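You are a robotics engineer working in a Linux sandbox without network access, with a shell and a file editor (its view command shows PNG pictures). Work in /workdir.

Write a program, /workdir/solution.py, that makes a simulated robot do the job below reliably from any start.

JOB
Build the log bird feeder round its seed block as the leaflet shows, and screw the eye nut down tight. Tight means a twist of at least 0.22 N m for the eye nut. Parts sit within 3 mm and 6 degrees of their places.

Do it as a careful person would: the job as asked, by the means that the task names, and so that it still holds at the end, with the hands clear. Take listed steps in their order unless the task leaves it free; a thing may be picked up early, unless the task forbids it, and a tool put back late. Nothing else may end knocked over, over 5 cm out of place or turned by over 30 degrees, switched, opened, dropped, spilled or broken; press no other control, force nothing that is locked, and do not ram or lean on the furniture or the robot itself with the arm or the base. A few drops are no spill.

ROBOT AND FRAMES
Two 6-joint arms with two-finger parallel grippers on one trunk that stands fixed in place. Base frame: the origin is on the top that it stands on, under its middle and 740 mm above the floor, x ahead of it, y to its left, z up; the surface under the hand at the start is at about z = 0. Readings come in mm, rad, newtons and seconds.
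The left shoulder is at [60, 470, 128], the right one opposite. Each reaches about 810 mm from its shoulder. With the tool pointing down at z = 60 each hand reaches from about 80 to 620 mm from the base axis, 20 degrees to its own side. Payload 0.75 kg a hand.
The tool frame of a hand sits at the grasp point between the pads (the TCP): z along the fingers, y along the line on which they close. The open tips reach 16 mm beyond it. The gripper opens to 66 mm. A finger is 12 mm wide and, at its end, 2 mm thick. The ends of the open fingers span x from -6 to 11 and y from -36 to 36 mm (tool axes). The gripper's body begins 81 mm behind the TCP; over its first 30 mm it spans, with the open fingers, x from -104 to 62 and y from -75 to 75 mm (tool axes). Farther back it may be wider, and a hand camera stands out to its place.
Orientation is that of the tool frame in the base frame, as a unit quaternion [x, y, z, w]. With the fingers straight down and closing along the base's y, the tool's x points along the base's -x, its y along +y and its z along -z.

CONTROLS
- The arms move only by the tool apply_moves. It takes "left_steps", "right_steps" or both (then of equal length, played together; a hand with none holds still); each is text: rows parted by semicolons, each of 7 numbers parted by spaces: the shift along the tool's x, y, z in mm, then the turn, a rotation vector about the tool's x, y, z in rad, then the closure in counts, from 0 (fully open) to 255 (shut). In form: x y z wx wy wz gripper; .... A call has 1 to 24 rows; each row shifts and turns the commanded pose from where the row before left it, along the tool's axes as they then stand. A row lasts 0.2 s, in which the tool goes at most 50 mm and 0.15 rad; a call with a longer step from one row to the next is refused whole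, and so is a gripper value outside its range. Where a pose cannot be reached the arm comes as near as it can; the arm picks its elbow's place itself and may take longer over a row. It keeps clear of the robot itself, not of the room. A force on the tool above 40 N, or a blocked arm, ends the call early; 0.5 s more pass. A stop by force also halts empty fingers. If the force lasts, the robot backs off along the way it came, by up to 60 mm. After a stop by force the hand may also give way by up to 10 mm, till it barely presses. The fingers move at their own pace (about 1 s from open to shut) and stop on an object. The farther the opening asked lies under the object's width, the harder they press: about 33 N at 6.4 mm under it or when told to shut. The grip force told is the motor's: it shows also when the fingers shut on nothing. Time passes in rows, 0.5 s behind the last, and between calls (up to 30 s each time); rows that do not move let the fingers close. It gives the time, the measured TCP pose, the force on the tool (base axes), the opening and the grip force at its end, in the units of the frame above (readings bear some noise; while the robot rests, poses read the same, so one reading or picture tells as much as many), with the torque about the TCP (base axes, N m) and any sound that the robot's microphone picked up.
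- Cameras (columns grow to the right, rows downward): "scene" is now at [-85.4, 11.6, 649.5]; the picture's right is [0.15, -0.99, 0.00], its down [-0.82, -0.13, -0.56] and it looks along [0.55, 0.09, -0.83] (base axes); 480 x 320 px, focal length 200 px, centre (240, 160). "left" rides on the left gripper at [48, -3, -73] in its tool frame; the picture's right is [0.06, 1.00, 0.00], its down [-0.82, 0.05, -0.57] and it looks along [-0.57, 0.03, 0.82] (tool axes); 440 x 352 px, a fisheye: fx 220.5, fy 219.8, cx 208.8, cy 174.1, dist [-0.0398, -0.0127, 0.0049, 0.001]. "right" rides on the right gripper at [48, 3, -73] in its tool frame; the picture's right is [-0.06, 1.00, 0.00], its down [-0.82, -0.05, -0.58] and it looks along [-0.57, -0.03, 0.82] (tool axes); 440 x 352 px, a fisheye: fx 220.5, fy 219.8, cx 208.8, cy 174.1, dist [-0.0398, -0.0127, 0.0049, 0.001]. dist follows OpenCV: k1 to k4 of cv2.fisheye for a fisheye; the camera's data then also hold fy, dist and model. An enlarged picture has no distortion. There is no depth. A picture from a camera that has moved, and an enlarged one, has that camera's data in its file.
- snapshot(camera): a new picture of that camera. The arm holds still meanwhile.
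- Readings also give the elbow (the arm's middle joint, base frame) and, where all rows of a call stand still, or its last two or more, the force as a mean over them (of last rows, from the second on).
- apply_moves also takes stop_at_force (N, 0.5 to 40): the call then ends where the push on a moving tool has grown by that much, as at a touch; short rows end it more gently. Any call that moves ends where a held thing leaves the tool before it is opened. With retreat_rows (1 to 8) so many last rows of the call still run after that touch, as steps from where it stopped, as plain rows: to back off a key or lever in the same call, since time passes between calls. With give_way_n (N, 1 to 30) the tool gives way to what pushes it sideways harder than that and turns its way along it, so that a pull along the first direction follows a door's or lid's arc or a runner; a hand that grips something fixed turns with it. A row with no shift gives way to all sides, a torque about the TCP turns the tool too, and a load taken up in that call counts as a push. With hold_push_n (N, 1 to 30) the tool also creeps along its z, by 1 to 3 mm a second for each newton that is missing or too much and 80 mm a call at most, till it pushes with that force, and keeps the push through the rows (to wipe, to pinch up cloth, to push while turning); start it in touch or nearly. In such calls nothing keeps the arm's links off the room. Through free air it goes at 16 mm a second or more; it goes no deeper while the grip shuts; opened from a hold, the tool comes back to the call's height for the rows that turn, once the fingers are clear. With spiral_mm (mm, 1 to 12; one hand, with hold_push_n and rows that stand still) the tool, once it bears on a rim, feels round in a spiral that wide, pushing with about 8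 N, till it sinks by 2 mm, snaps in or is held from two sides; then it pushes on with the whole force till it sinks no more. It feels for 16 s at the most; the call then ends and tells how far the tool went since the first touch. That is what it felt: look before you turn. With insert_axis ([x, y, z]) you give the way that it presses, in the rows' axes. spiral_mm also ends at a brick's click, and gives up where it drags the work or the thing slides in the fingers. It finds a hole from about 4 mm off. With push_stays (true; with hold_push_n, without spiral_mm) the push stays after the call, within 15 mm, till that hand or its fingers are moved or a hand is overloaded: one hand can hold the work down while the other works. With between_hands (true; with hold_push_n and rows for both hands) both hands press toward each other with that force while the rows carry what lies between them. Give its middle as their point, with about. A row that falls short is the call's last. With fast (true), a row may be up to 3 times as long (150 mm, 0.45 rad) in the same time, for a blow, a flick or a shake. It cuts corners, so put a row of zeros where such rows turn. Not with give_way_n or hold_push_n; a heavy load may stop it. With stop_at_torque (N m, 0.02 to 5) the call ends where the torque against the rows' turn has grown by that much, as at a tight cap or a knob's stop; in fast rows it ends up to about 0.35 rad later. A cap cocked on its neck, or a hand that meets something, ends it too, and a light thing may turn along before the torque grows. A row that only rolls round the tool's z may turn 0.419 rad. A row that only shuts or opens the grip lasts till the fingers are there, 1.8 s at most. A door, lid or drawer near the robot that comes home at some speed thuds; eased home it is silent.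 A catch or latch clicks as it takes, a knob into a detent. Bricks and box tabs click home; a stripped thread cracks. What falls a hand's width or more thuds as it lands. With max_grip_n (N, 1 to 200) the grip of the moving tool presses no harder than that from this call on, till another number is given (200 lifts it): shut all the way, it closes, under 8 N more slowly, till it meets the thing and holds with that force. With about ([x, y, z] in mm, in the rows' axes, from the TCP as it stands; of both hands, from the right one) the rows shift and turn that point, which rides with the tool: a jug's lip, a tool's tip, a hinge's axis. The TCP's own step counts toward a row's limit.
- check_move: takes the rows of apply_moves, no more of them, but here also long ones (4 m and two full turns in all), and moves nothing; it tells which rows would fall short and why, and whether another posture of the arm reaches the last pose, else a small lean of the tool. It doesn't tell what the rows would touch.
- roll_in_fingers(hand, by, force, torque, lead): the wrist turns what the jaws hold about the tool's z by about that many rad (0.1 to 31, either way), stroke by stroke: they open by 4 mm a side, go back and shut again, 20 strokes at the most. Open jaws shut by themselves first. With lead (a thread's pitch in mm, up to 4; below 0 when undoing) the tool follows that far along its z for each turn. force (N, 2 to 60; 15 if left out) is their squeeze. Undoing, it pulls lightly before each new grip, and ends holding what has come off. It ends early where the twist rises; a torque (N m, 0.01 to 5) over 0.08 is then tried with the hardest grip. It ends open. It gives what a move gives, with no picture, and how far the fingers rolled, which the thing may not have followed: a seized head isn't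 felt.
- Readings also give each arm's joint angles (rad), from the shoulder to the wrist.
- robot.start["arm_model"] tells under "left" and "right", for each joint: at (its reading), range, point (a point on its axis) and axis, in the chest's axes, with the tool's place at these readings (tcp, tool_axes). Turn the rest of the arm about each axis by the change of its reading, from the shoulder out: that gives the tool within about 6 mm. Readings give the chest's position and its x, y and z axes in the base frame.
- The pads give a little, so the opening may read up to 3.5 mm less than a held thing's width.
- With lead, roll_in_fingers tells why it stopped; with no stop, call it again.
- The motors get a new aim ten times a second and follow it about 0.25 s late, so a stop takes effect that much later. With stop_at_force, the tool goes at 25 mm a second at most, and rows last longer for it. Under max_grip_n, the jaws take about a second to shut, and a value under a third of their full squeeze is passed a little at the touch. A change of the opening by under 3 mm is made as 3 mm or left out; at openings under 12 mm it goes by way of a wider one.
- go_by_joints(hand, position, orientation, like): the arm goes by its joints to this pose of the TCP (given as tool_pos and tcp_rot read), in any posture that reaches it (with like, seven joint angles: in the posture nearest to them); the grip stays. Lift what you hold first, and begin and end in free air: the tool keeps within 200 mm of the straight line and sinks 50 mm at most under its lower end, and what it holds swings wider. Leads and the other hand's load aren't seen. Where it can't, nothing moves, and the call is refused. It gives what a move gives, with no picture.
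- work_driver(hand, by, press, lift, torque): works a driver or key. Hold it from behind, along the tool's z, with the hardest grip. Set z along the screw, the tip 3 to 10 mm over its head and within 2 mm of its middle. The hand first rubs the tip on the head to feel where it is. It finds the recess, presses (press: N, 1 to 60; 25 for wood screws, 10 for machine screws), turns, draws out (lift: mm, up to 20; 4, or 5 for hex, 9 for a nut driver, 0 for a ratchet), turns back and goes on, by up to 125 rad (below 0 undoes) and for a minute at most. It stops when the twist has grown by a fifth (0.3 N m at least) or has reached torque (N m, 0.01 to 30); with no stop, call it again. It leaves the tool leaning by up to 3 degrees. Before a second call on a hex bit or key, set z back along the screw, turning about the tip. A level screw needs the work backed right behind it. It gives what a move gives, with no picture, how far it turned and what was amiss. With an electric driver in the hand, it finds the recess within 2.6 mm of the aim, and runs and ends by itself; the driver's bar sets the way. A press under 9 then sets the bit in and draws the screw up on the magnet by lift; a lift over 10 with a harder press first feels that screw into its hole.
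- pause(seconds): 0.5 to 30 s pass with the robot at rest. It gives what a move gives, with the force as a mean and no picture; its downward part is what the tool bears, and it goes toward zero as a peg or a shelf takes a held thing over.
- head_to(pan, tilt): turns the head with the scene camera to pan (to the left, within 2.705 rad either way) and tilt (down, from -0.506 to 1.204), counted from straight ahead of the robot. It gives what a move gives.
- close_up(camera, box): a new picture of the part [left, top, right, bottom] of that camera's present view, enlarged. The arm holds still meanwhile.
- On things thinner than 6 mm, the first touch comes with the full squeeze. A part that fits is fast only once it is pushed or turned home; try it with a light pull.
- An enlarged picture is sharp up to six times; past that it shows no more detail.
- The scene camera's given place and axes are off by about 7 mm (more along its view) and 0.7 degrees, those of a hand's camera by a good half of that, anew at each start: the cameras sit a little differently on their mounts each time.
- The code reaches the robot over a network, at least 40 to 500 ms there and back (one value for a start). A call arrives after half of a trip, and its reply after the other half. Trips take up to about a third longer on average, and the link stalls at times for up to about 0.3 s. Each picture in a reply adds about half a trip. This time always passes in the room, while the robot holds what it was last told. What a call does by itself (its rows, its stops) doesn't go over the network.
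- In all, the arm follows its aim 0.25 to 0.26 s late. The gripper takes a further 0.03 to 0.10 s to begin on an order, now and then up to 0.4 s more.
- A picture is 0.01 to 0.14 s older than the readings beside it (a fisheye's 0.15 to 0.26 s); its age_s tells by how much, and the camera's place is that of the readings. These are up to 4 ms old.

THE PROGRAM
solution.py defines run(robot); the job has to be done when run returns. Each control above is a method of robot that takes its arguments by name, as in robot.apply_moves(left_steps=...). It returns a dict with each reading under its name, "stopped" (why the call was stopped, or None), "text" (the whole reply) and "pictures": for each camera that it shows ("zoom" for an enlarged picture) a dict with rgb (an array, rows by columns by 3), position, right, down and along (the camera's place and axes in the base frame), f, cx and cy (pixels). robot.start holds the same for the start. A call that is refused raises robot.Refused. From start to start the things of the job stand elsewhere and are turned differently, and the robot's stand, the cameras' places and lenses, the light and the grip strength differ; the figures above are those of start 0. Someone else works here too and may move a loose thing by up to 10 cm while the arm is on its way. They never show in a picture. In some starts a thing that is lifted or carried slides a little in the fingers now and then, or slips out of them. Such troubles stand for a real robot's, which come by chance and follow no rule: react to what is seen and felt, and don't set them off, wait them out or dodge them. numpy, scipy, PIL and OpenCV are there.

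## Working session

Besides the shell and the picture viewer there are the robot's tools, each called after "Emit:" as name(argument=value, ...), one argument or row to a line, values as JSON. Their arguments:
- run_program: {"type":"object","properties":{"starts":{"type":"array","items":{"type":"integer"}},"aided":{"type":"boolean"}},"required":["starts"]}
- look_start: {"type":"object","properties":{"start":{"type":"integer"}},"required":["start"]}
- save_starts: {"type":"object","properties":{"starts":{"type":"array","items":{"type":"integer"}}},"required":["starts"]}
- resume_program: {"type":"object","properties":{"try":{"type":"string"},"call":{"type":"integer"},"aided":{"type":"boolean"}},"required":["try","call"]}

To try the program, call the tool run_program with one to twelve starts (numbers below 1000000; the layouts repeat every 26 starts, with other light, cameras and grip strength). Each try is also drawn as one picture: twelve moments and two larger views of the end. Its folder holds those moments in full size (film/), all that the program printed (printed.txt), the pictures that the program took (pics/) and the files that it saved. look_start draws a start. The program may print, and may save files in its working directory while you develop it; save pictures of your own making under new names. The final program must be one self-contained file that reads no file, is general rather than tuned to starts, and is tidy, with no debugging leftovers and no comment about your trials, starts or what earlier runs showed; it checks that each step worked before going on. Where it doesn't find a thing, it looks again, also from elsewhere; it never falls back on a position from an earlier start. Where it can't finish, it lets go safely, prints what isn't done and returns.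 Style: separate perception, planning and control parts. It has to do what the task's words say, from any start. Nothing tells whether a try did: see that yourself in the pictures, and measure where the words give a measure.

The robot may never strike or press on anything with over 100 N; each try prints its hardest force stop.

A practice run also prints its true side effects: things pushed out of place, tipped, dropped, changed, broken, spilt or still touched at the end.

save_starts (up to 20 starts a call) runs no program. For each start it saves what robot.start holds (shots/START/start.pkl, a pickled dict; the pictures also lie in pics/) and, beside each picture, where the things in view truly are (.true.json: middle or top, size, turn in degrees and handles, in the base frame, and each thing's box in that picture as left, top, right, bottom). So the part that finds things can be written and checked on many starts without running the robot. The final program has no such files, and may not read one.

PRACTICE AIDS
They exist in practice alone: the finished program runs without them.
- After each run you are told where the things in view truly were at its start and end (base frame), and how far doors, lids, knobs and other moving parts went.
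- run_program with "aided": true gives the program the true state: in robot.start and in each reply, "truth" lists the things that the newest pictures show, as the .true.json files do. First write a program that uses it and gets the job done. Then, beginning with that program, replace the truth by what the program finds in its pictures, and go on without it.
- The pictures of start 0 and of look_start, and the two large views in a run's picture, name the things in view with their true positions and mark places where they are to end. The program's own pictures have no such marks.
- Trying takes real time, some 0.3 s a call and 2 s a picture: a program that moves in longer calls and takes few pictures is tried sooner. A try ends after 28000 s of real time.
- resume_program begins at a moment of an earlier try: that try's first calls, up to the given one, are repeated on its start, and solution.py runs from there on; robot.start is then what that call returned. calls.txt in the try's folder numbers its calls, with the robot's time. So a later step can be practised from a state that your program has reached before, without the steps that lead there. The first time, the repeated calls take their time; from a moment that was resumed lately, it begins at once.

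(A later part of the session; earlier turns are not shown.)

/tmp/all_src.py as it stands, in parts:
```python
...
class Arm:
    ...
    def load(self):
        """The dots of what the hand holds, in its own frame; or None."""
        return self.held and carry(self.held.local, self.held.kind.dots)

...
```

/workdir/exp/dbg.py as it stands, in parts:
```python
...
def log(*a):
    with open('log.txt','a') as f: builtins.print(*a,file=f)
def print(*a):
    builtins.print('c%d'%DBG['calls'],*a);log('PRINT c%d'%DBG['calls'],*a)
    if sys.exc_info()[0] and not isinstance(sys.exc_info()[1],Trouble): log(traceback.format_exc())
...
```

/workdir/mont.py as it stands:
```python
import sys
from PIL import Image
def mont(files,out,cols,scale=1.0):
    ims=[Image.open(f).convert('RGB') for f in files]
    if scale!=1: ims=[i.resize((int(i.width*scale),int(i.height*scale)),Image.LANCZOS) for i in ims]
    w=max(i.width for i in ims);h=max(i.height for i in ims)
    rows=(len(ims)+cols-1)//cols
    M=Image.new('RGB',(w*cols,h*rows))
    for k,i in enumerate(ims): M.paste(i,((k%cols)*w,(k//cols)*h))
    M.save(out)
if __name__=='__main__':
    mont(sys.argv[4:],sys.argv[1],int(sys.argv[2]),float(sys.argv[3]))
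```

Emit:
run_program(
  starts=[54,63,57,61],
  aided=true,
)

```text
start 54: the program ran to its end; ended at 1265 s after 824 calls; force stops 0; side effects: lf cap on the floor; picture: runs/041_start54/film.png
truly, at the start (base frame, mm): feeder floor middle [447.0, 12.0, 103.0], turned 88.0 degrees; notched log middle [598.0, -336.0, 26.0], turned 90.0 degrees; notched log middle [598.0, -184.0, 26.0], turned 90.0 degrees; notched log middle [554.0, -336.0, 26.0], turned 90.0 degrees; notched log middle [554.0, -184.0, 26.0], turned 90.0 degrees; notched log middle [510.0, -336.0, 26.0], turned 90.0 degrees; notched log middle [510.0, -184.0, 26.0], turned 90.0 degrees; notched log middle [466.0, -336.0, 26.0], turned 90.0 degrees; notched log middle [466.0, -184.0, 26.0], turned 90.0 degrees; notched log middle [422.0, -336.0, 26.0], turned 90.0 degrees; notched log middle [422.0, -184.0, 26.0], turned 90.0 degrees; seed block middle [700.0, 167.0, 26.0], turned -83.0 degrees; gable middle [458.0, 150.0, 46.0], turned 177.0 degrees; gable middle [461.0, 194.0, 46.0], turned 177.0 degrees; feeder roof middle [412.0, 348.0, 47.0], turned 87.0 degrees; copper collar middle [598.0, 252.0, 16.0], turned 87.0 degrees
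truly, at the end (base frame, mm): feeder floor middle [526.0, -27.0, 103.0], turned 90.0 degrees; notched log middle [531.0, -72.0, 99.0], turned 4.0 degrees; notched log middle [529.0, -72.0, 67.0], turned -177.0 degrees; notched log middle [482.0, -30.0, 83.0], turned 93.0 degrees; notched log middle [524.0, 17.0, 99.0], turned -176.0 degrees; notched log middle [527.0, -72.0, 35.0], turned -179.0 degrees; notched log middle [526.0, 17.0, 67.0], turned 2.0 degrees; notched log middle [527.0, 18.0, 35.0], turned 1.0 degrees; notched log middle [482.0, -29.0, 51.0], turned 92.0 degrees; gable middle [483.0, -32.0, 134.0], turned 95.0 degrees; feeder roof middle [526.0, -28.0, 151.0], turned 95.0 degrees; eye nut middle [617.0, 376.0, 18.0], turned -25.0 degrees; bird feeder leaflet middle [206.0, 15.0, 133.0], turned 101.0 degrees; lamp battery middle [270.0, -720.0, 141.0], turned 94.0 degrees; battery charger middle [440.0, -780.0, 150.0], turned -90.0 degrees; kitchen scale middle [120.0, -780.0, 129.0], turned -180.0 degrees
solution.py:1031: RuntimeWarning: invalid value encountered in divide
  return np.sum(self.gains[cell, shape.skin_materials[few]] * weight * seen, axis=1) / weight.sum(axis=1)
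c717 Trouble: a part has slipped from the left hand
c734 Trouble: the left camera does not show things where they should be
c780 Trouble: the right arm has fallen short
c797 Trouble: the right arm has fallen short
c814 Trouble: the left arm has fallen short
c814 Trouble: go_by_joints was refused: it found no way there; nothing moved
c814 Trouble: go_by_joints was refused: it found no way there; nothing moved
c814 Trouble: go_by_joints was refused: it found no way there; nothing moved
c814 Trouble: go_by_joints was refused: it found no way there; nothing moved
c814 Trouble: go_by_joints was refused: it found no way there; nothing moved
c814 Trouble: go_by_joints was refused: it found no way there; nothing moved
c814 Trouble: go_by_joints was refused: it found no way there; nothing moved
c814 Trouble: go_by_joints was refused: it found no way there; nothing moved
c814 Trouble: go_by_joints was refused: it found no way there; nothing moved
c814 Trouble: go_by_joints was refused: it found no way there; nothing moved
c814 Not done. Still to be put in place: 1 x collar, 1 x eye nut; then the eye nut has to be tightened.
c814 t 1263 real 1996

start 63: the program ran to its end; ended at 994 s after 585 calls; force stops 0; side effects: none; picture: runs/041_start63/film.png
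truly, at the start (base frame, mm): feeder floor middle [465.0, 16.0, 103.0], turned 87.0 degrees; notched log middle [598.0, -336.0, 26.0], turned 90.0 degrees; notched log middle [598.0, -184.0, 26.0], turned 90.0 degrees; notched log middle [554.0, -336.0, 26.0], turned 90.0 degrees; notched log middle [554.0, -184.0, 26.0], turned 90.0 degrees; notched log middle [510.0, -336.0, 26.0], turned 90.0 degrees; notched log middle [510.0, -184.0, 26.0], turned 90.0 degrees; notched log middle [466.0, -336.0, 26.0], turned 90.0 degrees; notched log middle [466.0, -184.0, 26.0], turned 90.0 degrees; notched log middle [422.0, -336.0, 26.0], turned 90.0 degrees; notched log middle [342.0, -158.0, 11.0], turned -85.0 degrees; seed block middle [631.0, 205.0, 49.0], turned 67.0 degrees; gable middle [465.0, 160.0, 46.0], turned -180.0 degrees; gable middle [500.0, 229.0, 42.0], turned 178.0 degrees; feeder roof middle [404.0, 392.0, 42.0], turned 25.0 degrees; copper collar middle [598.0, 270.0, 16.0], turned 90.0 degrees
truly, at the end (base frame, mm): feeder floor middle [468.0, 18.0, 103.0], turned 87.0 degrees; notched log middle [471.0, 63.0, 35.0], turned 177.0 degrees; notched log middle [467.0, -28.0, 99.0], turned -3.0 degrees; notched log middle [466.0, -27.0, 35.0], turned -3.0 degrees; notched log middle [425.0, 20.0, 83.0], turned 88.0 degrees; notched log middle [467.0, -27.0, 67.0], turned -3.0 degrees; notched log middle [472.0, 63.0, 67.0], turned -3.0 degrees; notched log middle [514.0, 15.0, 83.0], turned 87.0 degrees; notched log middle [424.0, 21.0, 51.0], turned 87.0 degrees; notched log middle [514.0, 16.0, 51.0], turned 87.0 degrees; notched log middle [471.0, 62.0, 99.0], turned 177.0 degrees; seed block middle [468.0, 18.0, 53.0], turned 131.0 degrees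; gable middle [513.0, 15.0, 134.0], turned 88.0 degrees; gable middle [490.0, 283.0, 20.0], turned -166.0 degrees; feeder roof middle [404.0, 392.0, 42.0], turned 25.0 degrees; copper collar middle [598.0, 271.0, 16.0], turned 69.0 degrees
solution.py:1031: RuntimeWarning: invalid value encountered in divide
  return np.sum(self.gains[cell, shape.skin_materials[few]] * weight * seen, axis=1) / weight.sum(axis=1)
c42 Trouble: the seed block is not where it was
c422 Trouble: no hand can take the gable
c438 Trouble: no hand can take the gable
c452 Trouble: no hand can take the gable
c467 Trouble: no hand can take the gable
c482 Trouble: no hand can take the gable
c497 Trouble: no hand can take the gable
c511 Trouble: no hand can take the gable
c525 Trouble: no hand can take the gable
c540 Trouble: no hand can take the gable
c554 Trouble: no hand can take the gable
c568 Trouble: no hand can take the gable
c583 Trouble: no hand can take the gable
c585 Not done. Still to be put in place: 1 x gable, 1 x roof, 1 x collar, 1 x eye nut; then the eye nut has to be tightened.
c585 t 994 real 1209

start 57: the program ran to its end; ended at 2196 s after 1440 calls; force stops 0; side effects: none; picture: runs/041_start57/film.png
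truly, at the start (base frame, mm): feeder floor middle [421.0, 46.0, 103.0], turned -89.0 degrees; notched log middle [548.0, -286.0, 26.0], turned 90.0 degrees; notched log middle [548.0, -134.0, 26.0], turned 90.0 degrees; notched log middle [504.0, -286.0, 26.0], turned 90.0 degrees; notched log middle [504.0, -134.0, 26.0], turned 90.0 degrees; notched log middle [460.0, -286.0, 26.0], turned 90.0 degrees; notched log middle [460.0, -134.0, 26.0], turned 90.0 degrees; notched log middle [416.0, -286.0, 26.0], turned 90.0 degrees; notched log middle [416.0, -134.0, 26.0], turned 90.0 degrees; notched log middle [372.0, -286.0, 26.0], turned 90.0 degrees; notched log middle [372.0, -134.0, 26.0], turned 90.0 degrees; seed block middle [539.0, 124.0, 27.0], turned -5.0 degrees; gable middle [578.0, 305.0, 25.0], turned 5.0 degrees; gable middle [415.0, 254.0, 46.0], turned -180.0 degrees; feeder roof middle [393.0, 433.0, 46.0], turned 126.0 degrees; eye nut middle [566.0, 407.0, 18.0], turned 155.0 degrees
truly, at the end (base frame, mm): feeder floor middle [454.0, 48.0, 103.0], turned -105.0 degrees; notched log middle [500.0, 35.0, 82.0], turned 75.0 degrees; notched log middle [445.0, 4.0, 98.0], turned -15.0 degrees; notched log middle [444.0, 4.0, 67.0], turned -15.0 degrees; notched log middle [413.0, 59.0, 83.0], turned 75.0 degrees; notched log middle [468.0, 90.0, 66.0], turned 165.0 degrees; notched log middle [469.0, 90.0, 98.0], turned -16.0 degrees; notched log middle [499.0, 36.0, 51.0], turned -105.0 degrees; notched log middle [412.0, 58.0, 51.0], turned 75.0 degrees; notched log middle [443.0, 4.0, 35.0], turned 166.0 degrees; notched log middle [466.0, 91.0, 35.0], turned -14.0 degrees; seed block middle [456.0, 48.0, 53.0], turned -171.0 degrees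; gable middle [415.0, 60.0, 134.0], turned 74.0 degrees; feeder roof middle [452.0, 49.0, 151.0], turned 74.0 degrees; copper collar middle [453.0, 49.0, 192.0], turned -39.0 degrees; eye nut middle [454.0, 48.0, 218.0], turned 36.0 degrees
solution.py:1031: RuntimeWarning: invalid value encountered in divide
  return np.sum(self.gains[cell, shape.skin_materials[few]] * weight * seen, axis=1) / weight.sum(axis=1)
c660 Trouble: the roof does not go over the rod
c946 Trouble: the eye nut is not where it was
c1440 The feeder is built and the eye nut is tight.
c1440 t 2196 real 3861

start 61: the program ran to its end; ended at 1236 s after 738 calls; force stops 9, the hardest at 57 N; side effects: charger was pushed out of place; picture: runs/041_start61/film.png
truly, at the start (base frame, mm): feeder floor middle [419.0, -54.0, 103.0], turned 91.0 degrees; notched log middle [548.0, -386.0, 26.0], turned 90.0 degrees; notched log middle [548.0, -234.0, 26.0], turned 90.0 degrees; notched log middle [504.0, -386.0, 26.0], turned 90.0 degrees; notched log middle [504.0, -234.0, 26.0], turned 90.0 degrees; notched log middle [460.0, -386.0, 26.0], turned 90.0 degrees; notched log middle [460.0, -234.0, 26.0], turned 90.0 degrees; notched log middle [416.0, -386.0, 26.0], turned 90.0 degrees; notched log middle [416.0, -234.0, 26.0], turned 90.0 degrees; notched log middle [372.0, -386.0, 26.0], turned 90.0 degrees; notched log middle [372.0, -234.0, 26.0], turned 90.0 degrees; seed block middle [534.0, 132.0, 49.0], turned 88.0 degrees; gable middle [400.0, 117.0, 46.0], turned 178.0 degrees; gable middle [402.0, 161.0, 46.0], turned 178.0 degrees; feeder roof middle [406.0, 333.0, 47.0], turned -76.0 degrees; eye nut middle [574.0, 284.0, 17.0], turned 37.0 degrees
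truly, at the end (base frame, mm): feeder floor middle [420.0, -52.0, 103.0], turned 91.0 degrees; notched log middle [466.0, -51.0, 51.0], turned 91.0 degrees; notched log middle [421.0, -96.0, 35.0], turned 1.0 degrees; notched log middle [376.0, -52.0, 83.0], turned -89.0 degrees; notched log middle [422.0, -97.0, 67.0], turned 0.0 degrees; notched log middle [421.0, -8.0, 99.0], turned 0.0 degrees; notched log middle [466.0, -53.0, 83.0], turned 90.0 degrees; notched log middle [421.0, -98.0, 99.0], turned 180.0 degrees; notched log middle [376.0, -52.0, 51.0], turned 91.0 degrees; notched log middle [420.0, -7.0, 67.0], turned -180.0 degrees; notched log middle [420.0, -6.0, 35.0], turned -179.0 degrees; seed block middle [419.0, -51.0, 53.0], turned 134.0 degrees; gable middle [376.0, -52.0, 134.0], turned 90.0 degrees; gable middle [466.0, -53.0, 134.0], turned 90.0 degrees; feeder roof middle [421.0, -53.0, 151.0], turned 89.0 degrees; copper collar middle [478.0, -299.0, 23.0], turned -91.0 degrees
ns[cell, shape.skin_materials[few]] * weight * seen, axis=1) / weight.sum(axis=1)
c466 Trouble: the collar is not where it was
c498 Trouble: no free path for the left arm
c609 Trouble: a part has slipped from the left hand
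c672 Trouble: the right arm was stopped: stopped in row 7 (right hand): the force on the tool passed its limit at 41 N (the readings are from after the stop); the commanded pose is now the measured one
c682 Trouble: the right arm was stopped: stopped in row 17 (right hand): the force on the tool passed its limit at 55 N (the readings are from after the stop); the commanded pose is now the measured one
c691 Trouble: the right arm was stopped: stopped in row 23 (right hand): the force on the tool passed its limit at 48 N (the readings are from after the stop); the commanded pose is now the measured one
c701 Trouble: the right arm was stopped: stopped in row 18 (right hand): the force on the tool passed its limit at 49 N (the readings are from after the stop); the commanded pose is now the measured one
c710 Trouble: the right arm was stopped: stopped in row 18 (right hand): the arm was blocked (hand on something outside); the commanded pose is now the measured one
c720 Trouble: the right arm was stopped: stopped in row 7 (right hand): the force on the tool passed its limit at 45 N (the readings are from after the stop); the commanded pose is now the measured one
c730 Trouble: the right arm was stopped: stopped in row 18 (right hand): the arm was blocked (hand on something outside); the commanded pose is now the measured one
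c732 Trouble: the right arm was stopped: stopped in row 4 (right hand): the force on the tool passed its limit at 49 N (the readings are from after the stop); the commanded pose is now the measured one
c734 Trouble: the right arm was stopped: stopped in row 4 (right hand): the force on the tool passed its limit at 46 N (the readings are from after the stop); the commanded pose is now the measured one
c736 Trouble: the right arm was stopped: stopped in row 4 (right hand): the force on the tool passed its limit at 48 N (the readings are from after the stop); the commanded pose is now the measured one
c738 Trouble: the right arm was stopped: stopped in row 4 (right hand): the force on the tool passed its limit at 57 N (the readings are from after the stop); the commanded pose is now the measured one
c738 Not done. Still to be put in place: 1 x collar, 1 x eye nut; then the eye nut has to be tightened.
c738 t 1236 real 1532
```

```bash
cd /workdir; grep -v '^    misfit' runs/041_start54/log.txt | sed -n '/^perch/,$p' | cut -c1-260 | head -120
```

```text
perch [606.3 248.8  11.1 -69.   -0.2  -0. ]
  L124 c667 l share 0.74/1549 0.65/402 hand [ 0.1 -0.8 -0.2 -0.  -0.1 -0. ] tgt [-0.1 -0.3  0.5 -0.7 -0.1 -0. ] fl [ 0.7  0.3 -0.2] Terr [-0.4  1.7  2. ] yaw 24 tilt 1/0  slide 0.00
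  grip left 26.0 3.8
  L125 c680 l share 0.73/1271 0.72/728 0.38/141 hand [-0.  -0.1  0.5 -0.  -0.1 -0. ] held [-0.3 -0.8  0.  -0.5 -0.2 -0.4] tgt [-0.3  0.   0.  -0.   0.  -0.1] fl [ 0.   0.3 -0. ]   slide 0.07[-0.   0.4 11.8  6.  -0.4  0. ] BEST [ 0.2 -0.  -0.   0.1  0.1  0. ] 0
take collar cost 2.7 left [513.5 182.7  18.2   0.    0.    0. ] [ 517.   192.4   28.  -110.   -40.   180. ] w 27.0
  L126 c688 l share 0.70/1899 0.70/412 hand [-0.1 -0.4 -0.4  0.1  0.   0. ] tgt [ 0.6  0.2  0.5 -0.8  0.2  0.1] fl [ 0.  -0.2 -0. ] Terr [-0.6  1.5  1. ] yaw -72 tilt 1/0  slide 0.01
  grip left 26.7 15.1
  L127 c698 l share 0.63/4923 0.65/157 hand [-0.5  0.7 -0.6 -0.6  0.1 -0. ] held [0.4 0.1 0.4 0.1 1.  0.1] fl [ 0.4  0.  -0.3] Terr [-2.7 -0.3  0.5] yaw -72 tilt 1/2  slide 0.11[ -1.    0.4   0.5  -4.5 -11.1   0.2] BEST [ 0.  -0.  -0.  -0.1 -0.3  0. ] 0.66
  L128 c702 l share 0.65/4705 0.61/396 hand [-0.1 -0.5 -0.5  0.3  0.1  0. ] held [-0.2  0.1 -0.1 -0.1 -1.1 -0.1] fl [0.4 0.3 0. ] Terr [-2.4 -0.4  0.3] yaw -71 tilt 1/2  slide 0.09[ -0.    0.  -10.3  -4.4 -11.2  -0. ] BEST [-0.  -0.   0.  -0.   0.1  0. ] 0.61
  L129 c707 l share 0.66/4693 0.63/393 hand [ 0.2 -0.   1.1  0.2 -0.1  0. ] held [-0.  -0.   0.   0.  -0.1 -0. ] fl [-0.1  0.7  0.2] Terr [-1.5 -0.2  0.8] yaw -71 tilt 1/1  slide 0.08[ -1.    0.4   0.4  -4.4 -11.1   0.1] BEST [ 0. -0. -0.  0.  0.  0.] 0.63
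  L130 c711 l share 0.67/4594 0.61/395 hand [ 0.2  0.3 -0.2  0.2 -0.   0.1] held [ 0.   0.  -0.  -0.1 -0.2 -0.1] fl [ 0.1 -0.1 -0. ] Terr [-1.7 -0.4  0.2] yaw -71 tilt 1/1  slide 0.12[ -1.2   0.5  -3.8  -4.4 -11.1   0.1] BEST [-0. -0.  0. -0.  0.  0.] 0.62
  L131 c715 l share 0.67/4609 0.62/395 hand [ 0.1 -0.2  0.3  0.  -0.   0.1] held [ 0.  -0.  -0.   0.1 -0.2  0.1] fl [0.  0.2 0.1] Terr [-1.7 -0.7  0.4] yaw -72 tilt 0/1  slide 0.06[ -1.    0.4   0.4  -4.4 -11.2  -0. ] BEST [ 0.  0. -0.  0. -0. -0.] 0.63
  !! 717 apply_moves stopped in row 11 (left hand): the held thing left the tool; the commanded pose is now the measured one | 
PRINT c717 Trouble: a part has slipped from the left hand
CP 717 stage 1 try 1 t 1022 real 1683
  !! 718 apply_moves None | heard: thud, thud
survey c 723
rack[518,-264,0,180,0,0] | loor[530,3,1,-91,0,0] | flet[302,30,0,11,0,0] | tray[519,274,0,-3,0,0] |  nut?[633,393,24,-23,-2,103]
check collar
  L132 c734 l share 0.14/2970 0.02/433 hand [0. 0. 0. 0. 0. 0.] tgt [0. 0. 0. 0. 0. 0.] fl [0. 0. 0.] Terr [  71.4 -342.1  923.1] yaw 62 tilt 0/180 
PRINT c734 Trouble: the left camera does not show things where they should be
CP 734 stage 1 try 2 t 1047 real 1717
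survey c 738
rack[518,-264,0,180,0,0] | loor[532,-30,1,-85,0,0] | flet[302,30,0,11,0,0] | tray[519,274,0,-3,0,0] |  nut?[633,393,24,-23,-1,104]
check collar
  L133 c749 l share 0.66/3352 0.07/298 hand [-0.4  0.4 -0.2  0.1 -0.1 -0. ] tgt [ 0.2  1.1 -0.8 -0.4  0.2  0.1] fl [ 0.6 -0.3  0.1] Terr [ 109.8 -331.2  922. ] yaw 62 tilt 1/180 
    judged collar False 0.07 [-1.5 -0.4 -0.8 -0.2 -0.4  0. ] SEAT Terr [ 110.4 -332.6  922.8] yaw 62 tilt 0/180
  L134 c755 r share 0.72/3631 0.04/421 hand [-0.2  1.5 -0.4  0.1 -0.1 -0. ] tgt [ 0.9  2.   0.4 -0.4  0.3  0.2] fl [0.5 0.4 0.2] T none 
    judged collar False 0.04 [-1.5  0.6  0.5 -0.3 -0.3 -0. ] SEAT T none
  L135 c761 r share 0.79/3316 0.04/436 hand [-0.1  1.8  0.4 -0.  -0.1  0.1] tgt [ 2.  -0.   0.6  0.3  1.  -0.2] fl [-0.   0.1 -0.2] T none 
    judged collar False 0.04 [ 0.2  2.   0.6 -0.9  0.4 -0. ] SEAT T none
check roof
  L136 c766 r share 0.78/1895 0.85/930 hand [-0.3  1.  -0.5  0.2 -0.1 -0. ] tgt [-0.2 -0.4 -0.6  0.1 -0.2 -0.1] fl [ 0.4 -0.6 -0. ] Terr [-0.5  1.2  0.4] yaw -5 tilt 0/0 
    judged roof True 0.85 [-0.2 -0.6 -0.6  0.3  0.  -0.1] SEAT Terr [-0.1  1.   1. ] yaw -5 tilt 0/0
survey c 767
rack[518,-264,0,180,0,0] | loor[532,-30,1,-85,0,0] | flet[302,30,0,11,0,0] | tray[519,274,0,-3,0,0] |  nut?[633,392,24,-23,2,105]
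explore collar [533.5 -29.4  20. ] left [515.3  69.3 155.8 -79.1 -43.8 178.2]
  L137 c776 l share 0.72/1655 hand [-0.5 -0.1 -0.1 -0.2 -0.1 -0.1] fl [ 0.2 -0.7 -0.1]  
  -> [(array([278.6, -17.2,   0. , 101.4,   0.2,   0. ]), False)]
  !! 780 apply_moves None | 
PRINT c780 Trouble: the right arm has fallen short
CP 780 stage 2 try 2 t 1167 real 1856
survey c 783
rack[518,-264,0,180,0,0] | loor[532,-30,1,-85,0,0] | flet[302,30,0,11,0,0] | tray[519,274,0,-3,0,0] |  nut?[633,392,24,-23,4,105]
survey c 789
rack[518,-264,0,180,0,0] | loor[532,-30,1,-85,0,0] | flet[302,30,0,11,0,0] | tray[519,274,0,-3,0,0] |  nut?[633,392,24,-23,3,105]
  !! 797 apply_moves None | 
PRINT c797 Trouble: the right arm has fallen short
CP 797 stage 2 try 3 t 1213 real 1920
survey c 800
rack[518,-264,0,180,0,0] | loor[532,-30,1,-85,0,0] | flet[302,30,0,11,0,0] | tray[519,274,0,-3,0,0] |  nut?[633,392,24,-23,3,105]
survey c 806
rack[518,-264,0,180,0,0] | loor[532,-30,1,-85,0,0] | flet[302,30,0,11,0,0] | tray[519,274,0,-3,0,0] |  nut?[633,392,24,-23,3,105]
  !! 814 apply_moves None | 
PRINT c814 Trouble: the left arm has fallen short
CP 814 stage 2 try 4 t 1263 real 1993
PRINT c814 Trouble: go_by_joints was refused: it found no way there; nothing moved
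CP 814 stage 2 try 5 t 1263 real 1993
PRINT c814 Trouble: go_by_joints was refused: it found no way there; nothing moved
CP 814 stage 2 try 6 t 1263 real 1994
PRINT c814 Trouble: go_by_joints was refused: it found no way there; nothing moved
CP 814 stage 2 try 7 t 1263 real 1994
PRINT c814 Trouble: go_by_joints was refused: it found no way there; nothing moved
CP 814 stage 2 try 8 t 1263 real 1994
PRINT c814 Trouble: go_by_joints was refused: it found no way there; nothing moved
CP 814 stage 2 try 9 t 1263 real 1994
PRINT c814 Trouble: go_by_joints was refused: it found no way there; nothing moved
CP 814 stage 2 try 10 t 1263 real 1995
PRINT c814 Trouble: go_by_joints was refused: it found no way there; nothing moved
CP 814 stage 2 try 11 t 1263 real 1995
PRINT c814 Trouble: go_by_joints was refused: it found no way there; nothing moved
CP 814 stage 2 try 12 t 1263 real 1995
PRINT c814 Trouble: go_by_joints was refused: it found no way there; nothing moved
PRINT c814 Trouble: go_by_joints was refused: it found no way there; nothing moved
PRINT c814 Not done. Still to be put in place: 1 x collar, 1 x eye nut; then the eye nut has to be tightened.
PRINT c814 t 1263 real 1996
```

View /workdir/runs/041_start54/film.png

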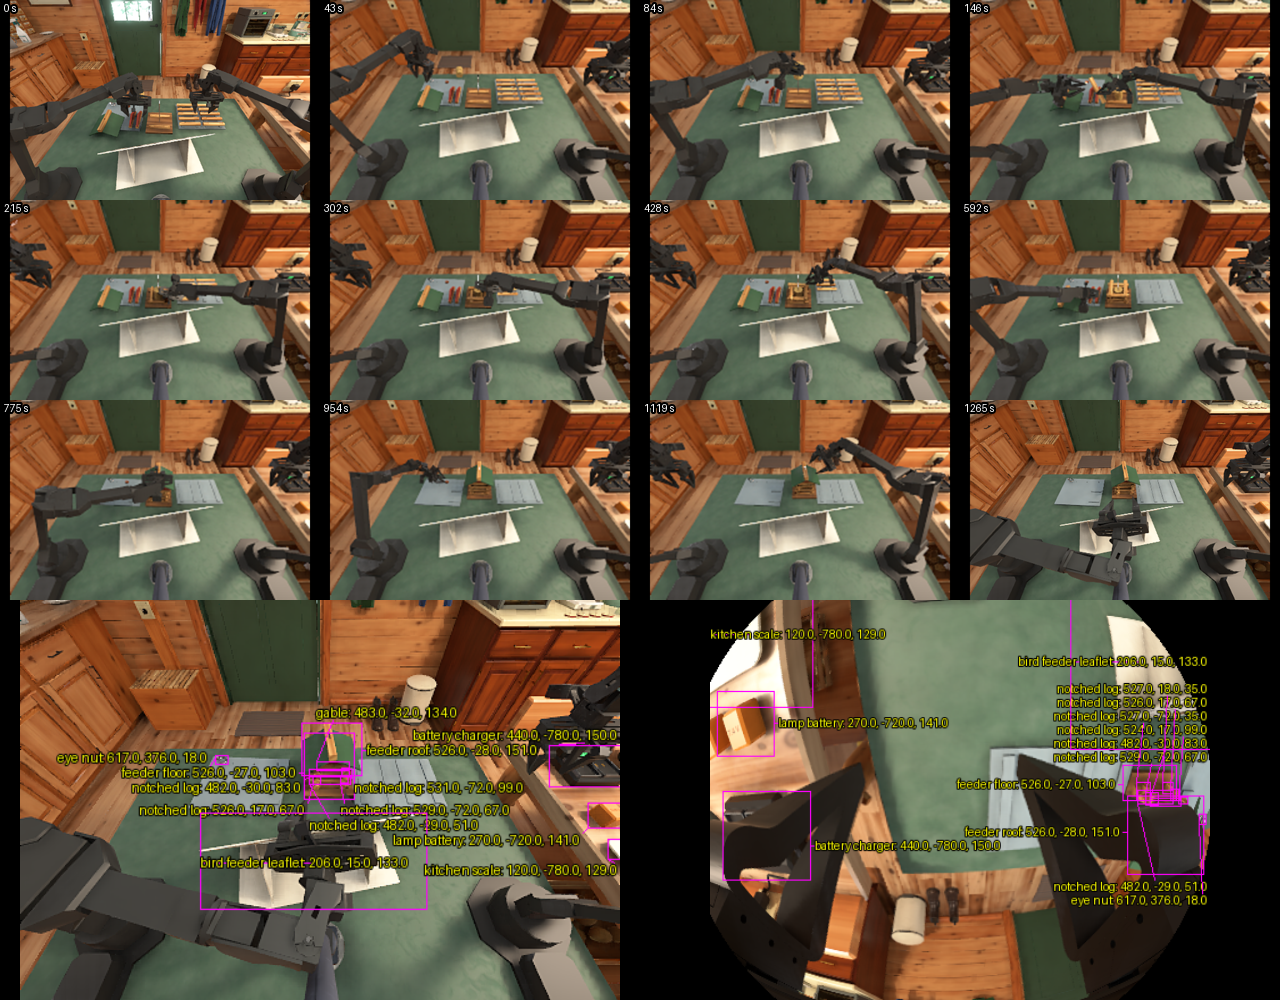

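```bash
cd /workdir; cat > lg.sh <<'EOF'
#!/bin/bash
# lg.sh RUN [from-regex] : compact log
sed -n "/${2:-.}/,\$p" runs/$1/log.txt | sed -E 's/ +/ /g; s/\[ /[/g; s/ \]/]/g; s/-0\. /0 /g; s/-0\.\]/0]/g; s/\. / /g; s/\.\]/]/g; s/ slide 0\.0[0-5]//g; s/share //'
EOF
chmod +x lg.sh; ./lg.sh 041_start54 | grep -v '^ L\|misfit\|^ grip' | sed '/^perch/,$d' | cut -c1-200; python3 - <<'EOF'
import pickle
f=open('/workdir/runs/041_start54/replies.pkl','rb');last=None
while True:
    try: n,c,k,r=pickle.load(f)
    except EOFError: break
    for t in r.get('truth',()):
        if t['name']=='feeder floor':
            v=(*t['centre'][:2],t['yaw'])
            if last is None or max(abs(a-b) for a,b in zip(v,last))>2: print(n,v,end=' | ');last=v
EOF
```

```text
CP 0 stage 16 try 1 t 0 real 0
rack[518,-264,0,180,0,0] | loor[455,9,0,-92,0,0] | flet[302,30,0,11,0,0] | able[467,147,26,-4,0,0] | able[469,191,27,-3,0,0] | roof[421,347,84,177,0,1] | tray[520,274,0,-3,0,0] | lock?[708,163,27,-84,
explore seed block [708.2 163.2 26.8] left [680.2 222.8 94.5 -60 -44.8 -179.4]
 -> [(array([709 , 164.5, 28.3, 96.6, 0.4, 89.4]), np.True_)]
take seed block cost 2.4 left [709 164.5 28.3 96.6 0.4 89.4] [694.6 164.1 35.5 -164.1 41.7 -166] w 54.0
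 judged seed block True 0.70 [0.1 -1.3 0.6 0.1 -0.3 0] SEAT T none
CP 69 stage 15 try 1 t 99 real 138
take log cost 7.5 right [428.9 -339.3 27.3 89.8 0 0.4] [429 -324 35.3 -90.2 0 179.6] w 22.0
hand-over [330.2 107.5 221.8 -141.3 42.8 -50.2] cost 7.1 w 22.0
 judged log True 0.76 [-0.5 -0.6 0.6 -0.3 -0.4 0] SEAT Terr [0.6 0 0] yaw 0 tilt 180/180
CP 113 stage 14 try 1 t 186 real 238
take log cost 6.2 right [473.4 -339.8 26.6 90.1 0 -1.6] [469.2 -316.2 37.2 80.3 23.1 156.4] w 22.0
 judged log True 0.68 [0.6 -0.4 -0.4 -0.2 -1.4 0.2] SEAT Terr [0.4 1 0] yaw 0 tilt 0/0
CP 132 stage 13 try 1 t 219 real 277
take log cost 3.1 right [517.1 -339.7 26.9 90 0.1 -1.9] [516.8 -371.2 33.5 91.5 -38.9 177.6] w 22.0
 judged log True 0.81 [0.4 -0.1 -0.3 0.1 -0.2 -0.5] SEAT Terr [1 0.4 0] yaw 0 tilt 0/0
CP 151 stage 12 try 1 t 249 real 315
take log cost 2.7 right [429.3 -187.4 26.7 -90.6 -0.3 0.9] [427.6 -217.9 34.3 96.1 -31 167.3] w 22.0
 judged log True 0.78 [-1 1.2 -0.4 1.6 0.6 -0.6] SEAT Terr [0 -0.4 0] yaw 1 tilt 0/0
CP 171 stage 11 try 1 t 276 real 350
take log cost 3.5 right [561.1 -339.8 26.8 89.8 -0.1 -1.5] [559.5 -310.2 35.2 -95.5 -24.4 -167.3] w 22.0
 judged log True 0.72 [0.4 0.3 -0.2 0.3 0.7 0.6] SEAT Terr [-0.6 0 0] yaw -1 tilt 0/0
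CP 190 stage 10 try 1 t 313 real 392
take log cost 7.4 right [473.5 -187.5 26.7 89.4 0.4 -0.9] [473.4 -184.1 34.6 -90.6 -0.4 -179.1] w 22.0
hand-over [368.6 91.2 196.4 -21.5 37.4 74.7] cost 7.1 w 22.0
 judged log False 0.44 [0.1 -1.5 0.2 0.2 -0.3 -0.4] SEAT Terr [0.6 0 0] yaw 0 tilt 180/180
CP 225 stage 9 try 1 t 378 real 478
check log
 judged log True 0.80 [0.1 0.8 0.3 -0.1 -1.1 -0.3] SEAT Terr [0.6 0 0] yaw 0 tilt 180/180
take log cost 2.2 right [603.8 -339.3 28.1 90.4 -0.4 -0.7] [604 -369.3 31.1 91.1 -46.4 179] w 22.0
 judged log True 0.65 [0.8 1.3 1.5 1 -1 -0.3] SEAT Terr [0 -0.6 0] yaw 1 tilt 0/0
CP 253 stage 8 try 1 t 425 real 536
take log cost 2.1 right [562.2 -187.8 26.5 -89.8 0.2 -1.6] [560.9 -215.9 36.1 92.4 -15 171.3] w 22.0
 judged log True 0.70 [0 0.9 -0.4 0.5 0.5 -0.2] SEAT Terr [1 -0.4 0] yaw 1 tilt 0/0
CP 276 stage 7 try 1 t 458 real 579
take log cost 6.1 right [517.8 -187.5 26.7 89.7 0.2 -2.3] [517.4 -202.8 34.7 89.7 0.2 177.7] w 22.0
hand-over [382.2 -152.1 216 156 -41.4 -61.1] cost 5.9 w 22.0
 judged log True 0.75 [-0.8 -0.5 0 -0.1 -0.4 0.1] SEAT Terr [0.6 -1 0] yaw 0 tilt 180/180
CP 312 stage 6 try 1 t 522 real 662
take log cost 1.1 right [605.5 -187.2 27.2 -92.6 -2.1 1.4] [604.1 -215.3 34.1 88.1 -22.9 178.4] w 22.0
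 judged log True 0.85 [-0.4 -0.2 -1 0.3 -0.3 -0.2] SEAT Terr [-0.6 -1 0] yaw 0 tilt 0/0
CP 342 stage 5 try 1 t 573 real 721
take gable cost 0.8 left [469.1 190.6 26.8 -3.4 0.3 0.1] [460.8 191.1 56.3 -3.4 -41.7 -179.9] w 12.0
 judged gable True 0.82 [-1.2 -0.4 -0.1 0 0.2 -0.3] SEAT Terr [1 -1.6 0.5] yaw 0 tilt 0/0
CP 365 stage 4 try 1 t 620 real 772
take gable cost 0.8 left [466.9 146.7 26.3 -3.5 0.3 -0.1] [448.4 147.9 55.8 -3.5 -23.7 179.9] w 12.0
 judged gable True 0.80 [-1.1 -0.9 1 -0.3 0 0.1] SEAT Terr [2 -1.4 0.5] yaw 0 tilt 0/0
CP 395 stage 3 try 1 t 670 real 834
take roof cost 1.3 left [420.8 346.6 83.8 177 -0.1 0.7] [410.5 347 76 -1.8 -59.9 178.7] w 22.0
 judged roof True 0.85 [-0.5 -0.8 0.4 0.4 0.5 -0.5] SEAT Terr [-2 0 1] yaw -0 tilt 1/0
CP 655 stage 2 try 1 t 930 real 1535
explore collar [606.9 248.8 15.1] left [613.6 262.7 51.9 161.5 14.3 179.2]
 -> [(array([606.3, 248.8, 11.1, -69 , -0.2, 0]), np.True_)]
3 (447.0, 12.0, 88.0) | 433 (450.0, 13.0, 88.0) | 465 (454.0, 12.0, 89.0) | 482 (461.0, 10.0, 89.0) | 509 (465.0, 12.0, 88.0) | 527 (470.0, 10.0, 89.0) | 538 (473.0, 9.0, 89.0) | 541 (477.0, 9.0, 89.0) | 550 (482.0, 9.0, 89.0) | 559 (485.0, 7.0, 89.0) | 571 (488.0, 6.0, 90.0) | 580 (493.0, 5.0, 90.0) | 588 (500.0, 6.0, 91.0) | 603 (508.0, 9.0, 89.0) | 618 (512.0, 9.0, 89.0) | 626 (515.0, 8.0, 89.0) | 645 (518.0, 7.0, 89.0) | 650 (522.0, 7.0, 89.0) | 733 (526.0, -27.0, 90.0) | 
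```

```bash
cd /workdir; ./lg.sh 041_start54 'take roof' | sed '/^perch/,$d' | cut -c1-190 | head -60; ./lg.sh 041_start57 'take roof' | sed '/^CP 660/,$d' | cut -c1-190 | head -30
```

```text
take roof cost 1.3 left [420.8 346.6 83.8 177 -0.1 0.7] [410.5 347 76 -1.8 -59.9 178.7] w 22.0
 L86 c400 l 0.81/1965 0.89/820 hand [0.9 -0.3 -0.2 -0.3 0 0.2] tgt [0.4 -0.5 0.7 0.2 0.4 -0.2] fl [0.1 -0.5 0] Terr [1.4 1.3 1.9] yaw -0 tilt 1/1
 grip left 21.7 25.8
 L87 c409 l 0.72/3862 0.86/1319 hand [-2.9 -0.4 2.9 -0.3 -0.1 -0.2] held [-4.5 -0.9 2.9 0.2 -0.2 -0.2] fl [0.8 0.1 -0.1] Terr [-2.4 -0.5 4.2] yaw -1 tilt 1/2
 L88 c412 l 0.74/2740 0.85/1438 hand [-0.6 0.4 0.4 0 0.1 0] held [-0.2 0 0.1 0 0 0] fl [-1 0.2 -0.3] Terr [-2.3 -0.4 4.6] yaw 0 tilt 0/0
 misfit align [[-0.4, -1.2, 40.6]]
 L89 c416 l 0.75/2751 0.85/1448 hand [-0.5 0.2 -0.1 0.1 0 0] held [0 0 0 0 0 0] fl [0.2 0.1 -0.2] Terr [-3 0 5.3] yaw 0 tilt 0/1
 misfit align [[-1.1, 0.1, 42.3]]
 L90 c428 l 0.75/2791 0.85/1474 hand [-0.1 0.1 0 0 0 0] held [0.1 0 0 0 0 0] fl [0.2 -0.1 0] Terr [-3 -0.3 5] yaw -0 tilt 0/1
 misfit align [[-1.1, -0.3, 43.0]]
 L91 c434 l 0.75/2804 0.86/1487 hand [-0.3 -0.3 0 0 0 0] held [0 0 0 0 0 0] fl [0.2 0.1 0] Terr [-2.5 -0.4 4.9] yaw 0 tilt 1/1
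 misfit align [[-0.7, -0.3, 42.9]]
 L92 c440 l 0.74/2817 0.85/1453 hand [0.1 0.2 0.5 0 -0.1 0] held [0.1 0 0 0 0 0] fl [0.1 -0.4 0.1] Terr [-2.1 -1 4.8] yaw 0 tilt 0/1
 misfit align [[-0.2, 0.2, 42.8]]
 L93 c443 l 0.75/2683 0.86/1402 hand [0 -0.1 0.2 0 0 0] held [0.5 0 -0.1 0 -4.5 0.1] fl [0.7 -0.2 0.1] Terr [-2.5 -0.9 4.3] yaw -0 tilt 3/3
 misfit enter [[-0.8, -0.8, 42.3]]
 L94 c446 l 0.77/2709 0.88/1497 hand [0 0 0.2 0 0 0] held [0.1 0 -0.1 0 -0.2 0.1] fl [-0.2 -0.1 0.1] Terr [-2.2 -0.4 4.9] yaw -0 tilt 0/1
 misfit align [[-0.3, -1.3, 42.9]]
 L95 c450 l 0.77/2699 0.87/1500 hand [-0.1 -0.3 0 0 0 0] held [-0.1 0 0 0 0 0] fl [0.2 0.1 0] Terr [-2.5 -0.8 4.5] yaw -0 tilt 0/1
 misfit align [[-0.6, -0.7, 42.5]]
 L96 c460 l 0.77/2658 0.87/1501 hand [-0.4 0.1 -0.4 0.1 0 0] held [0 0 0 0 -0.1 0] fl [1.7 -0.3 0.1] Terr [-3.9 -0.4 5.4] yaw -0 tilt 0/1
 misfit align [[-2.0, -0.3, 42.4]]
 L97 c466 l 0.77/2705 0.87/1489 hand [0.1 0.1 0.2 0 -0.1 0] held [0.1 0 0 0 0 -0.1] fl [1.4 -0.3 0.2] Terr [-2.7 -0.3 5.2] yaw 1 tilt 0/0
 misfit align [[-1.7, 0.8, 42.2]]
 L98 c474 l 0.78/2688 0.88/1483 hand [-0.1 -0.1 -0.1 0 0 0] held [-0.1 0 0 0 0 0] fl [1.8 -0.4 0] Terr [-3.6 -0.8 4.9] yaw 1 tilt 0/1
 misfit align [[-1.7, 0.2, 42.9]]
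 L99 c483 l 0.76/2678 0.88/1412 hand [0 0.1 0.1 -0.1 0 0] held [0.4 0 0.1 0 -2.8 -0.1] fl [-0.3 -1.2 -0.1] Terr [2.5 -0.3 4.9] yaw 1 tilt 4/3
 misfit enter [[2.5, 0.9, 20.8]]
 L100 c486 l 0.76/2688 0.86/1450 hand [0.1 0 0.1 0 0 0] held [0 0 0 0 0 0] fl [-1.1 0 0] Terr [3.3 -0.8 5.4] yaw 1 tilt 1/1
 misfit align [[4.4, 1.0, 33.3]]
 L101 c498 l 0.79/2713 0.89/1474 hand [-0.4 0 -0.3 0 0 0] held [-0.1 0 0 0 0 0.1] fl [6.1 0.3 0.5] Terr [-4 -0.7 5.5] yaw -0 tilt 0/1
 misfit align [[-5.1, 1.4, 39.4]]
 L102 c510 l 0.78/2699 0.89/1453 hand [0.2 -0.1 0.1 0 0 0] held [0.1 0 0 0 -0.1 -0.1] fl [4.5 1.2 -0.5] Terr [-3.8 -0.2 4.9] yaw -0 tilt 0/1
 misfit align [[-2.8, -0.1, 41.9]]
 L103 c519 l 0.77/2729 0.87/1492 hand [-0.1 0.1 -0.1 0 0 0] held [-0.1 0 0 0 -0.1 0] fl [3.2 -0.4 -0.2] Terr [-4.6 -1 4.9] yaw 0 tilt 0/0
 misfit align [[-3.6, 1.1, 40.9]]
 L104 c528 l 0.79/2747 0.89/1495 hand [0 0.1 -0.2 0 0 0] held [0 0 0 0 -0.1 0] fl [3.6 -1 0.1] Terr [-6.2 -1 5.5] yaw 1 tilt 0/0
 misfit align [[-4.1, 1.2, 41.5]]
 L105 c539 l 0.77/2764 0.88/1474 hand [-0.1 -0.2 -0.2 0 -0.1 0] held [0 0 0 0 -0.1 0] fl [3.9 -1 0.3] Terr [-6.6 -0.8 5.1] yaw 0 tilt 0/0
 misfit enter [[-4.5, 0.2, 24.1]]
 L106 c542 l 0.77/2715 0.89/1439 hand [0.4 0.5 0.5 0 0 0] held [0.2 0 0 0 0.1 0] fl [3.4 -0.4 0.3] Terr [-6.8 -1 4.4] yaw -0 tilt 1/0
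 misfit align [[-4.5, 0.2, 38.4]]
 L107 c551 l 0.77/2697 0.89/1434 hand [0 -0.2 -0.2 0 0 0.1] held [-0.1 0 0 -0.1 0.1 -0.1] fl [5.2 -0.4 0.3] Terr [-6.4 0.3 4.1] yaw -0 tilt 0/0
 misfit align [[-5.4, 0.5, 40.1]]
 L108 c560 l 0.76/2770 0.88/1416 hand [0.1 -0.2 -0.1 0 0 0] held [0 0 0 0 -0.1 0] fl [3.3 -1.2 0.2] Terr [-5.9 -1.3 3.7] yaw -0 tilt 0/0
 misfit align [[-3.8, 0.8, 41.6]]
 L109 c572 l 0.76/2753 0.89/1380 hand [-0.3 -0.4 -0.6 0.1 0 0] held [-0.1 0 0 0 0 0] fl [3.4 -1.5 0.6] Terr [-4.9 -0.5 4] yaw 0 tilt 0/0
 misfit align [[-3.8, 0.7, 42.0]]
 L110 c581 l 0.75/2732 0.90/1340 hand [0 0.4 -0.3 0.1 0 0] held [0.2 0 0.1 0 -0.5 0] fl [4 -0.9 0.3] Terr [-6.3 -1 4.1] yaw -0 tilt 1/0
 misfit align [[-4.1, 1.2, 42.0]]
 L111 c589 l 0.76/2623 0.91/1324 hand [0 0 0.1 0 0 0] held [0.4 0 0 -0.2 -2.8 0] fl [5.8 0.8 0.3] Terr [-4.6 -1.1 3.8] yaw 1 tilt 3/3
 misfit enter [[-3.7, 1.0, 26.7]]
 L112 c592 l 0.77/2540 0.90/1337 hand [0 -0.4 -0.2 0.1 0 0.1] held [0.1 0 0 0 0 -0.1] fl [1.5 0.1 0] Terr [-6.2 -0.6 3.9] yaw 1 tilt 0/0
 misfit align [[-4.1, -2.4, 39.9]]
 L113 c604 l 0.76/2607 0.90/1309 hand [0.3 0.2 -0.1 0 0 0] held [0 0 0 0 0 0] fl [5.9 3.2 -1.5] Terr [-4.8 -1.8 3] yaw 0 tilt 0/0
 misfit align [[-5.7, -2.6, 41.0]]
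 L114 c613 l 0.76/2703 0.91/1291 hand [0.4 0.3 -0.1 0.1 0 0] held [0 0 0 0 0 0] fl [2.8 -0.1 -0.3] Terr [-5.2 -1.9 3.4] yaw 0 tilt 0/0
 misfit align [[-3.0, 0.3, 41.4]]
 L115 c619 l 0.77/2742 0.91/1296 hand [0.3 -0.3 -0.4 0.1 0 0] held [0 0 0 0 0 0] fl [2.1 -0.6 0.1] Terr [-4.5 -0.3 3] yaw -0 tilt 0/0
 misfit align [[-2.3, -0.1, 41.0]]
take roof cost 0.5 left [401.9 438.4 82.3 -144.5 0 1.4] [395.5 433.8 79.3 36.3 -30 178.4] w 22.0
 L87 c433 l 0.83/1322 0.88/970 hand [0.7 0.1 0.4 0 -0.1 0.1] tgt [-0.2 -0.2 -0.4 -0.1 0.1 -0.2] fl [0 0 0] Terr [-1.8 -0.3 0.3] yaw -1 tilt 1/1
 grip left 21.6 33.3
 L88 c441 l 0.70/4802 0.88/1512 hand [-1.6 -0.1 1.1 -0.5 -0.1 -0.3] held [-0.5 0 -0.2 -0.1 0.1 -0.3] fl [-1.2 -0.5 -0.3] Terr [-2.5 0.1 1.5] yaw 0 tilt 0/1
 L89 c444 l 0.73/3290 0.86/1622 hand [0.2 0.4 0.2 0 0 0] held [0.1 0 -0.1 0 -0.1 0] fl [1 -0.2 0.5] Terr [-4.1 0 2.5] yaw -1 tilt 0/1
 misfit align [[-1.1, 0.0, 43.5]]
 L90 c456 l 0.75/3270 0.87/1598 hand [-0.3 -0.4 0.1 0 0.1 0] held [-0.1 0 0 0 -0.1 0] fl [1.9 -0.5 0] Terr [-3.8 0.5 2] yaw -1 tilt 0/0
 misfit align [[-1.8, -0.4, 43.0]]
 L91 c468 l 0.74/3253 0.86/1601 hand [0 -0.2 0.2 -0.1 0 0] held [0.1 0 0.1 0.1 -0.1 0] fl [1.5 -0.5 0.1] Terr [-5.4 0.4 2] yaw -1 tilt 0/1
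 misfit align [[-2.3, -0.5, 41.0]]
 L92 c479 l 0.74/3286 0.87/1601 hand [0.1 0.2 0.3 0 0 0] held [0 0 0 0 -0.1 0.1] fl [2 -0.5 0.1] Terr [-4.5 0.5 1.7] yaw -0 tilt 0/1
 misfit align [[-2.4, 0.5, 41.7]]
 L93 c488 l 0.75/3319 0.87/1597 hand [-0.1 0.1 -0.1 0 0 0] held [0 0 0 0 0 0] fl [2.4 -0.9 0] Terr [-4.3 0.7 1.8] yaw -1 tilt 0/1
 misfit align [[-2.3, 0.8, 42.7]]
 L94 c498 l 0.74/3324 0.87/1593 hand [-0.1 0.3 0.1 0 0 0] held [0.1 0 0 0 -0.2 0] fl [2.7 -1.3 0.2] Terr [-4.3 0 1.8] yaw -1 tilt 1/0
 misfit enter [[-3.3, 2.2, 35.8]]
 L95 c501 l 0.74/3408 0.89/1601 hand [0 -0.3 0 0 0 0] held [0.1 0 0 0 -0.1 0] fl [3.6 -0.4 0] Terr [-4.9 0.6 1.8] yaw -1 tilt 1/1
 misfit align [[-3.6, -0.4, 34.8]]
 L96 c513 l 0.75/3710 0.89/1600 hand [0 0.4 -0.5 0.1 0 0] held [-0.1 0 0 0.1 0 0] fl [4.7 -0.2 0.2] Terr [-5.1 0.3 2.1] yaw -1 tilt 1/0
 misfit align [[-1.0, 2.6, 47.0]]
 L97 c525 l 0.73/3693 0.89/1599 hand [0.4 -0.2 0.4 -0.1 0 0] held [0.1 0 0 0 -0.1 0] fl [0.1 -0.1 0] Terr [-4.7 1 1.1] yaw -1 tilt 0/1
 misfit align [[1.5, 1.1, 43.1]]
 L98 c537 l 0.73/3677 0.88/1598 hand [0 0.2 -0.1 0 0 0] held [-0.1 0 0 0 0 0] fl [0.4 -0.2 0] Terr [-5.2 1 1.8] yaw -1 tilt 0/1
 misfit align [[0.9, 1.1, 43.8]]
 L99 c549 l 0.73/3801 0.83/1667 hand [0 0.1 0 0 0.1 0] held [1.5 0.1 -0.1 0.3 -5.9 0.4] fl [-0.2 -0.1 0] Terr [-5.4 -0.1 2.4] yaw -1 tilt 6/6
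 misfit align [[1.2, 0.9, 43.3]]
 L100 c564 l 0.49/3544 0.28/1522 hand [0.3 -0.8 1 -0.1 0.1 0] held [14.8 0.5 29.5 -2.3 -38 0] fl [-1.9 1.7 0] Terr [14.9 0.1 -12.2] yaw -5 tilt 38/33 slide 0.19[28.5 1.2 -17.2 -2.1 35.9 -0.9
 misfit enter [[25.3, 1.2, 23.6]]
 L101 c567 l 0.58/2151 0.55/1423 hand [-3.3 -0.3 -3.9 0.2 0.5 -0.1] held [-3.2 -0.8 -2.6 2.2 0.6 -0.1] fl [0.5 0.6 0.1] Terr [-12.6 0 -6.1] yaw 0 tilt 3/4
 misfit align [[-12.0, 0.3, 13.8]]
```

```bash
cd /workdir; R=runs/041_start54; ls $R/L087* $R/L088* $R/L090*; python3 mont.py m.png 2 1 $R/L087_0.jpg $R/L087_1.jpg $R/L090_0.jpg $R/L090_1.jpg
```

```text
runs/041_start54/L087_0.jpg
runs/041_start54/L087_1.jpg
runs/041_start54/L088_0.jpg
runs/041_start54/L088_1.jpg
runs/041_start54/L090_0.jpg
runs/041_start54/L090_1.jpg
```

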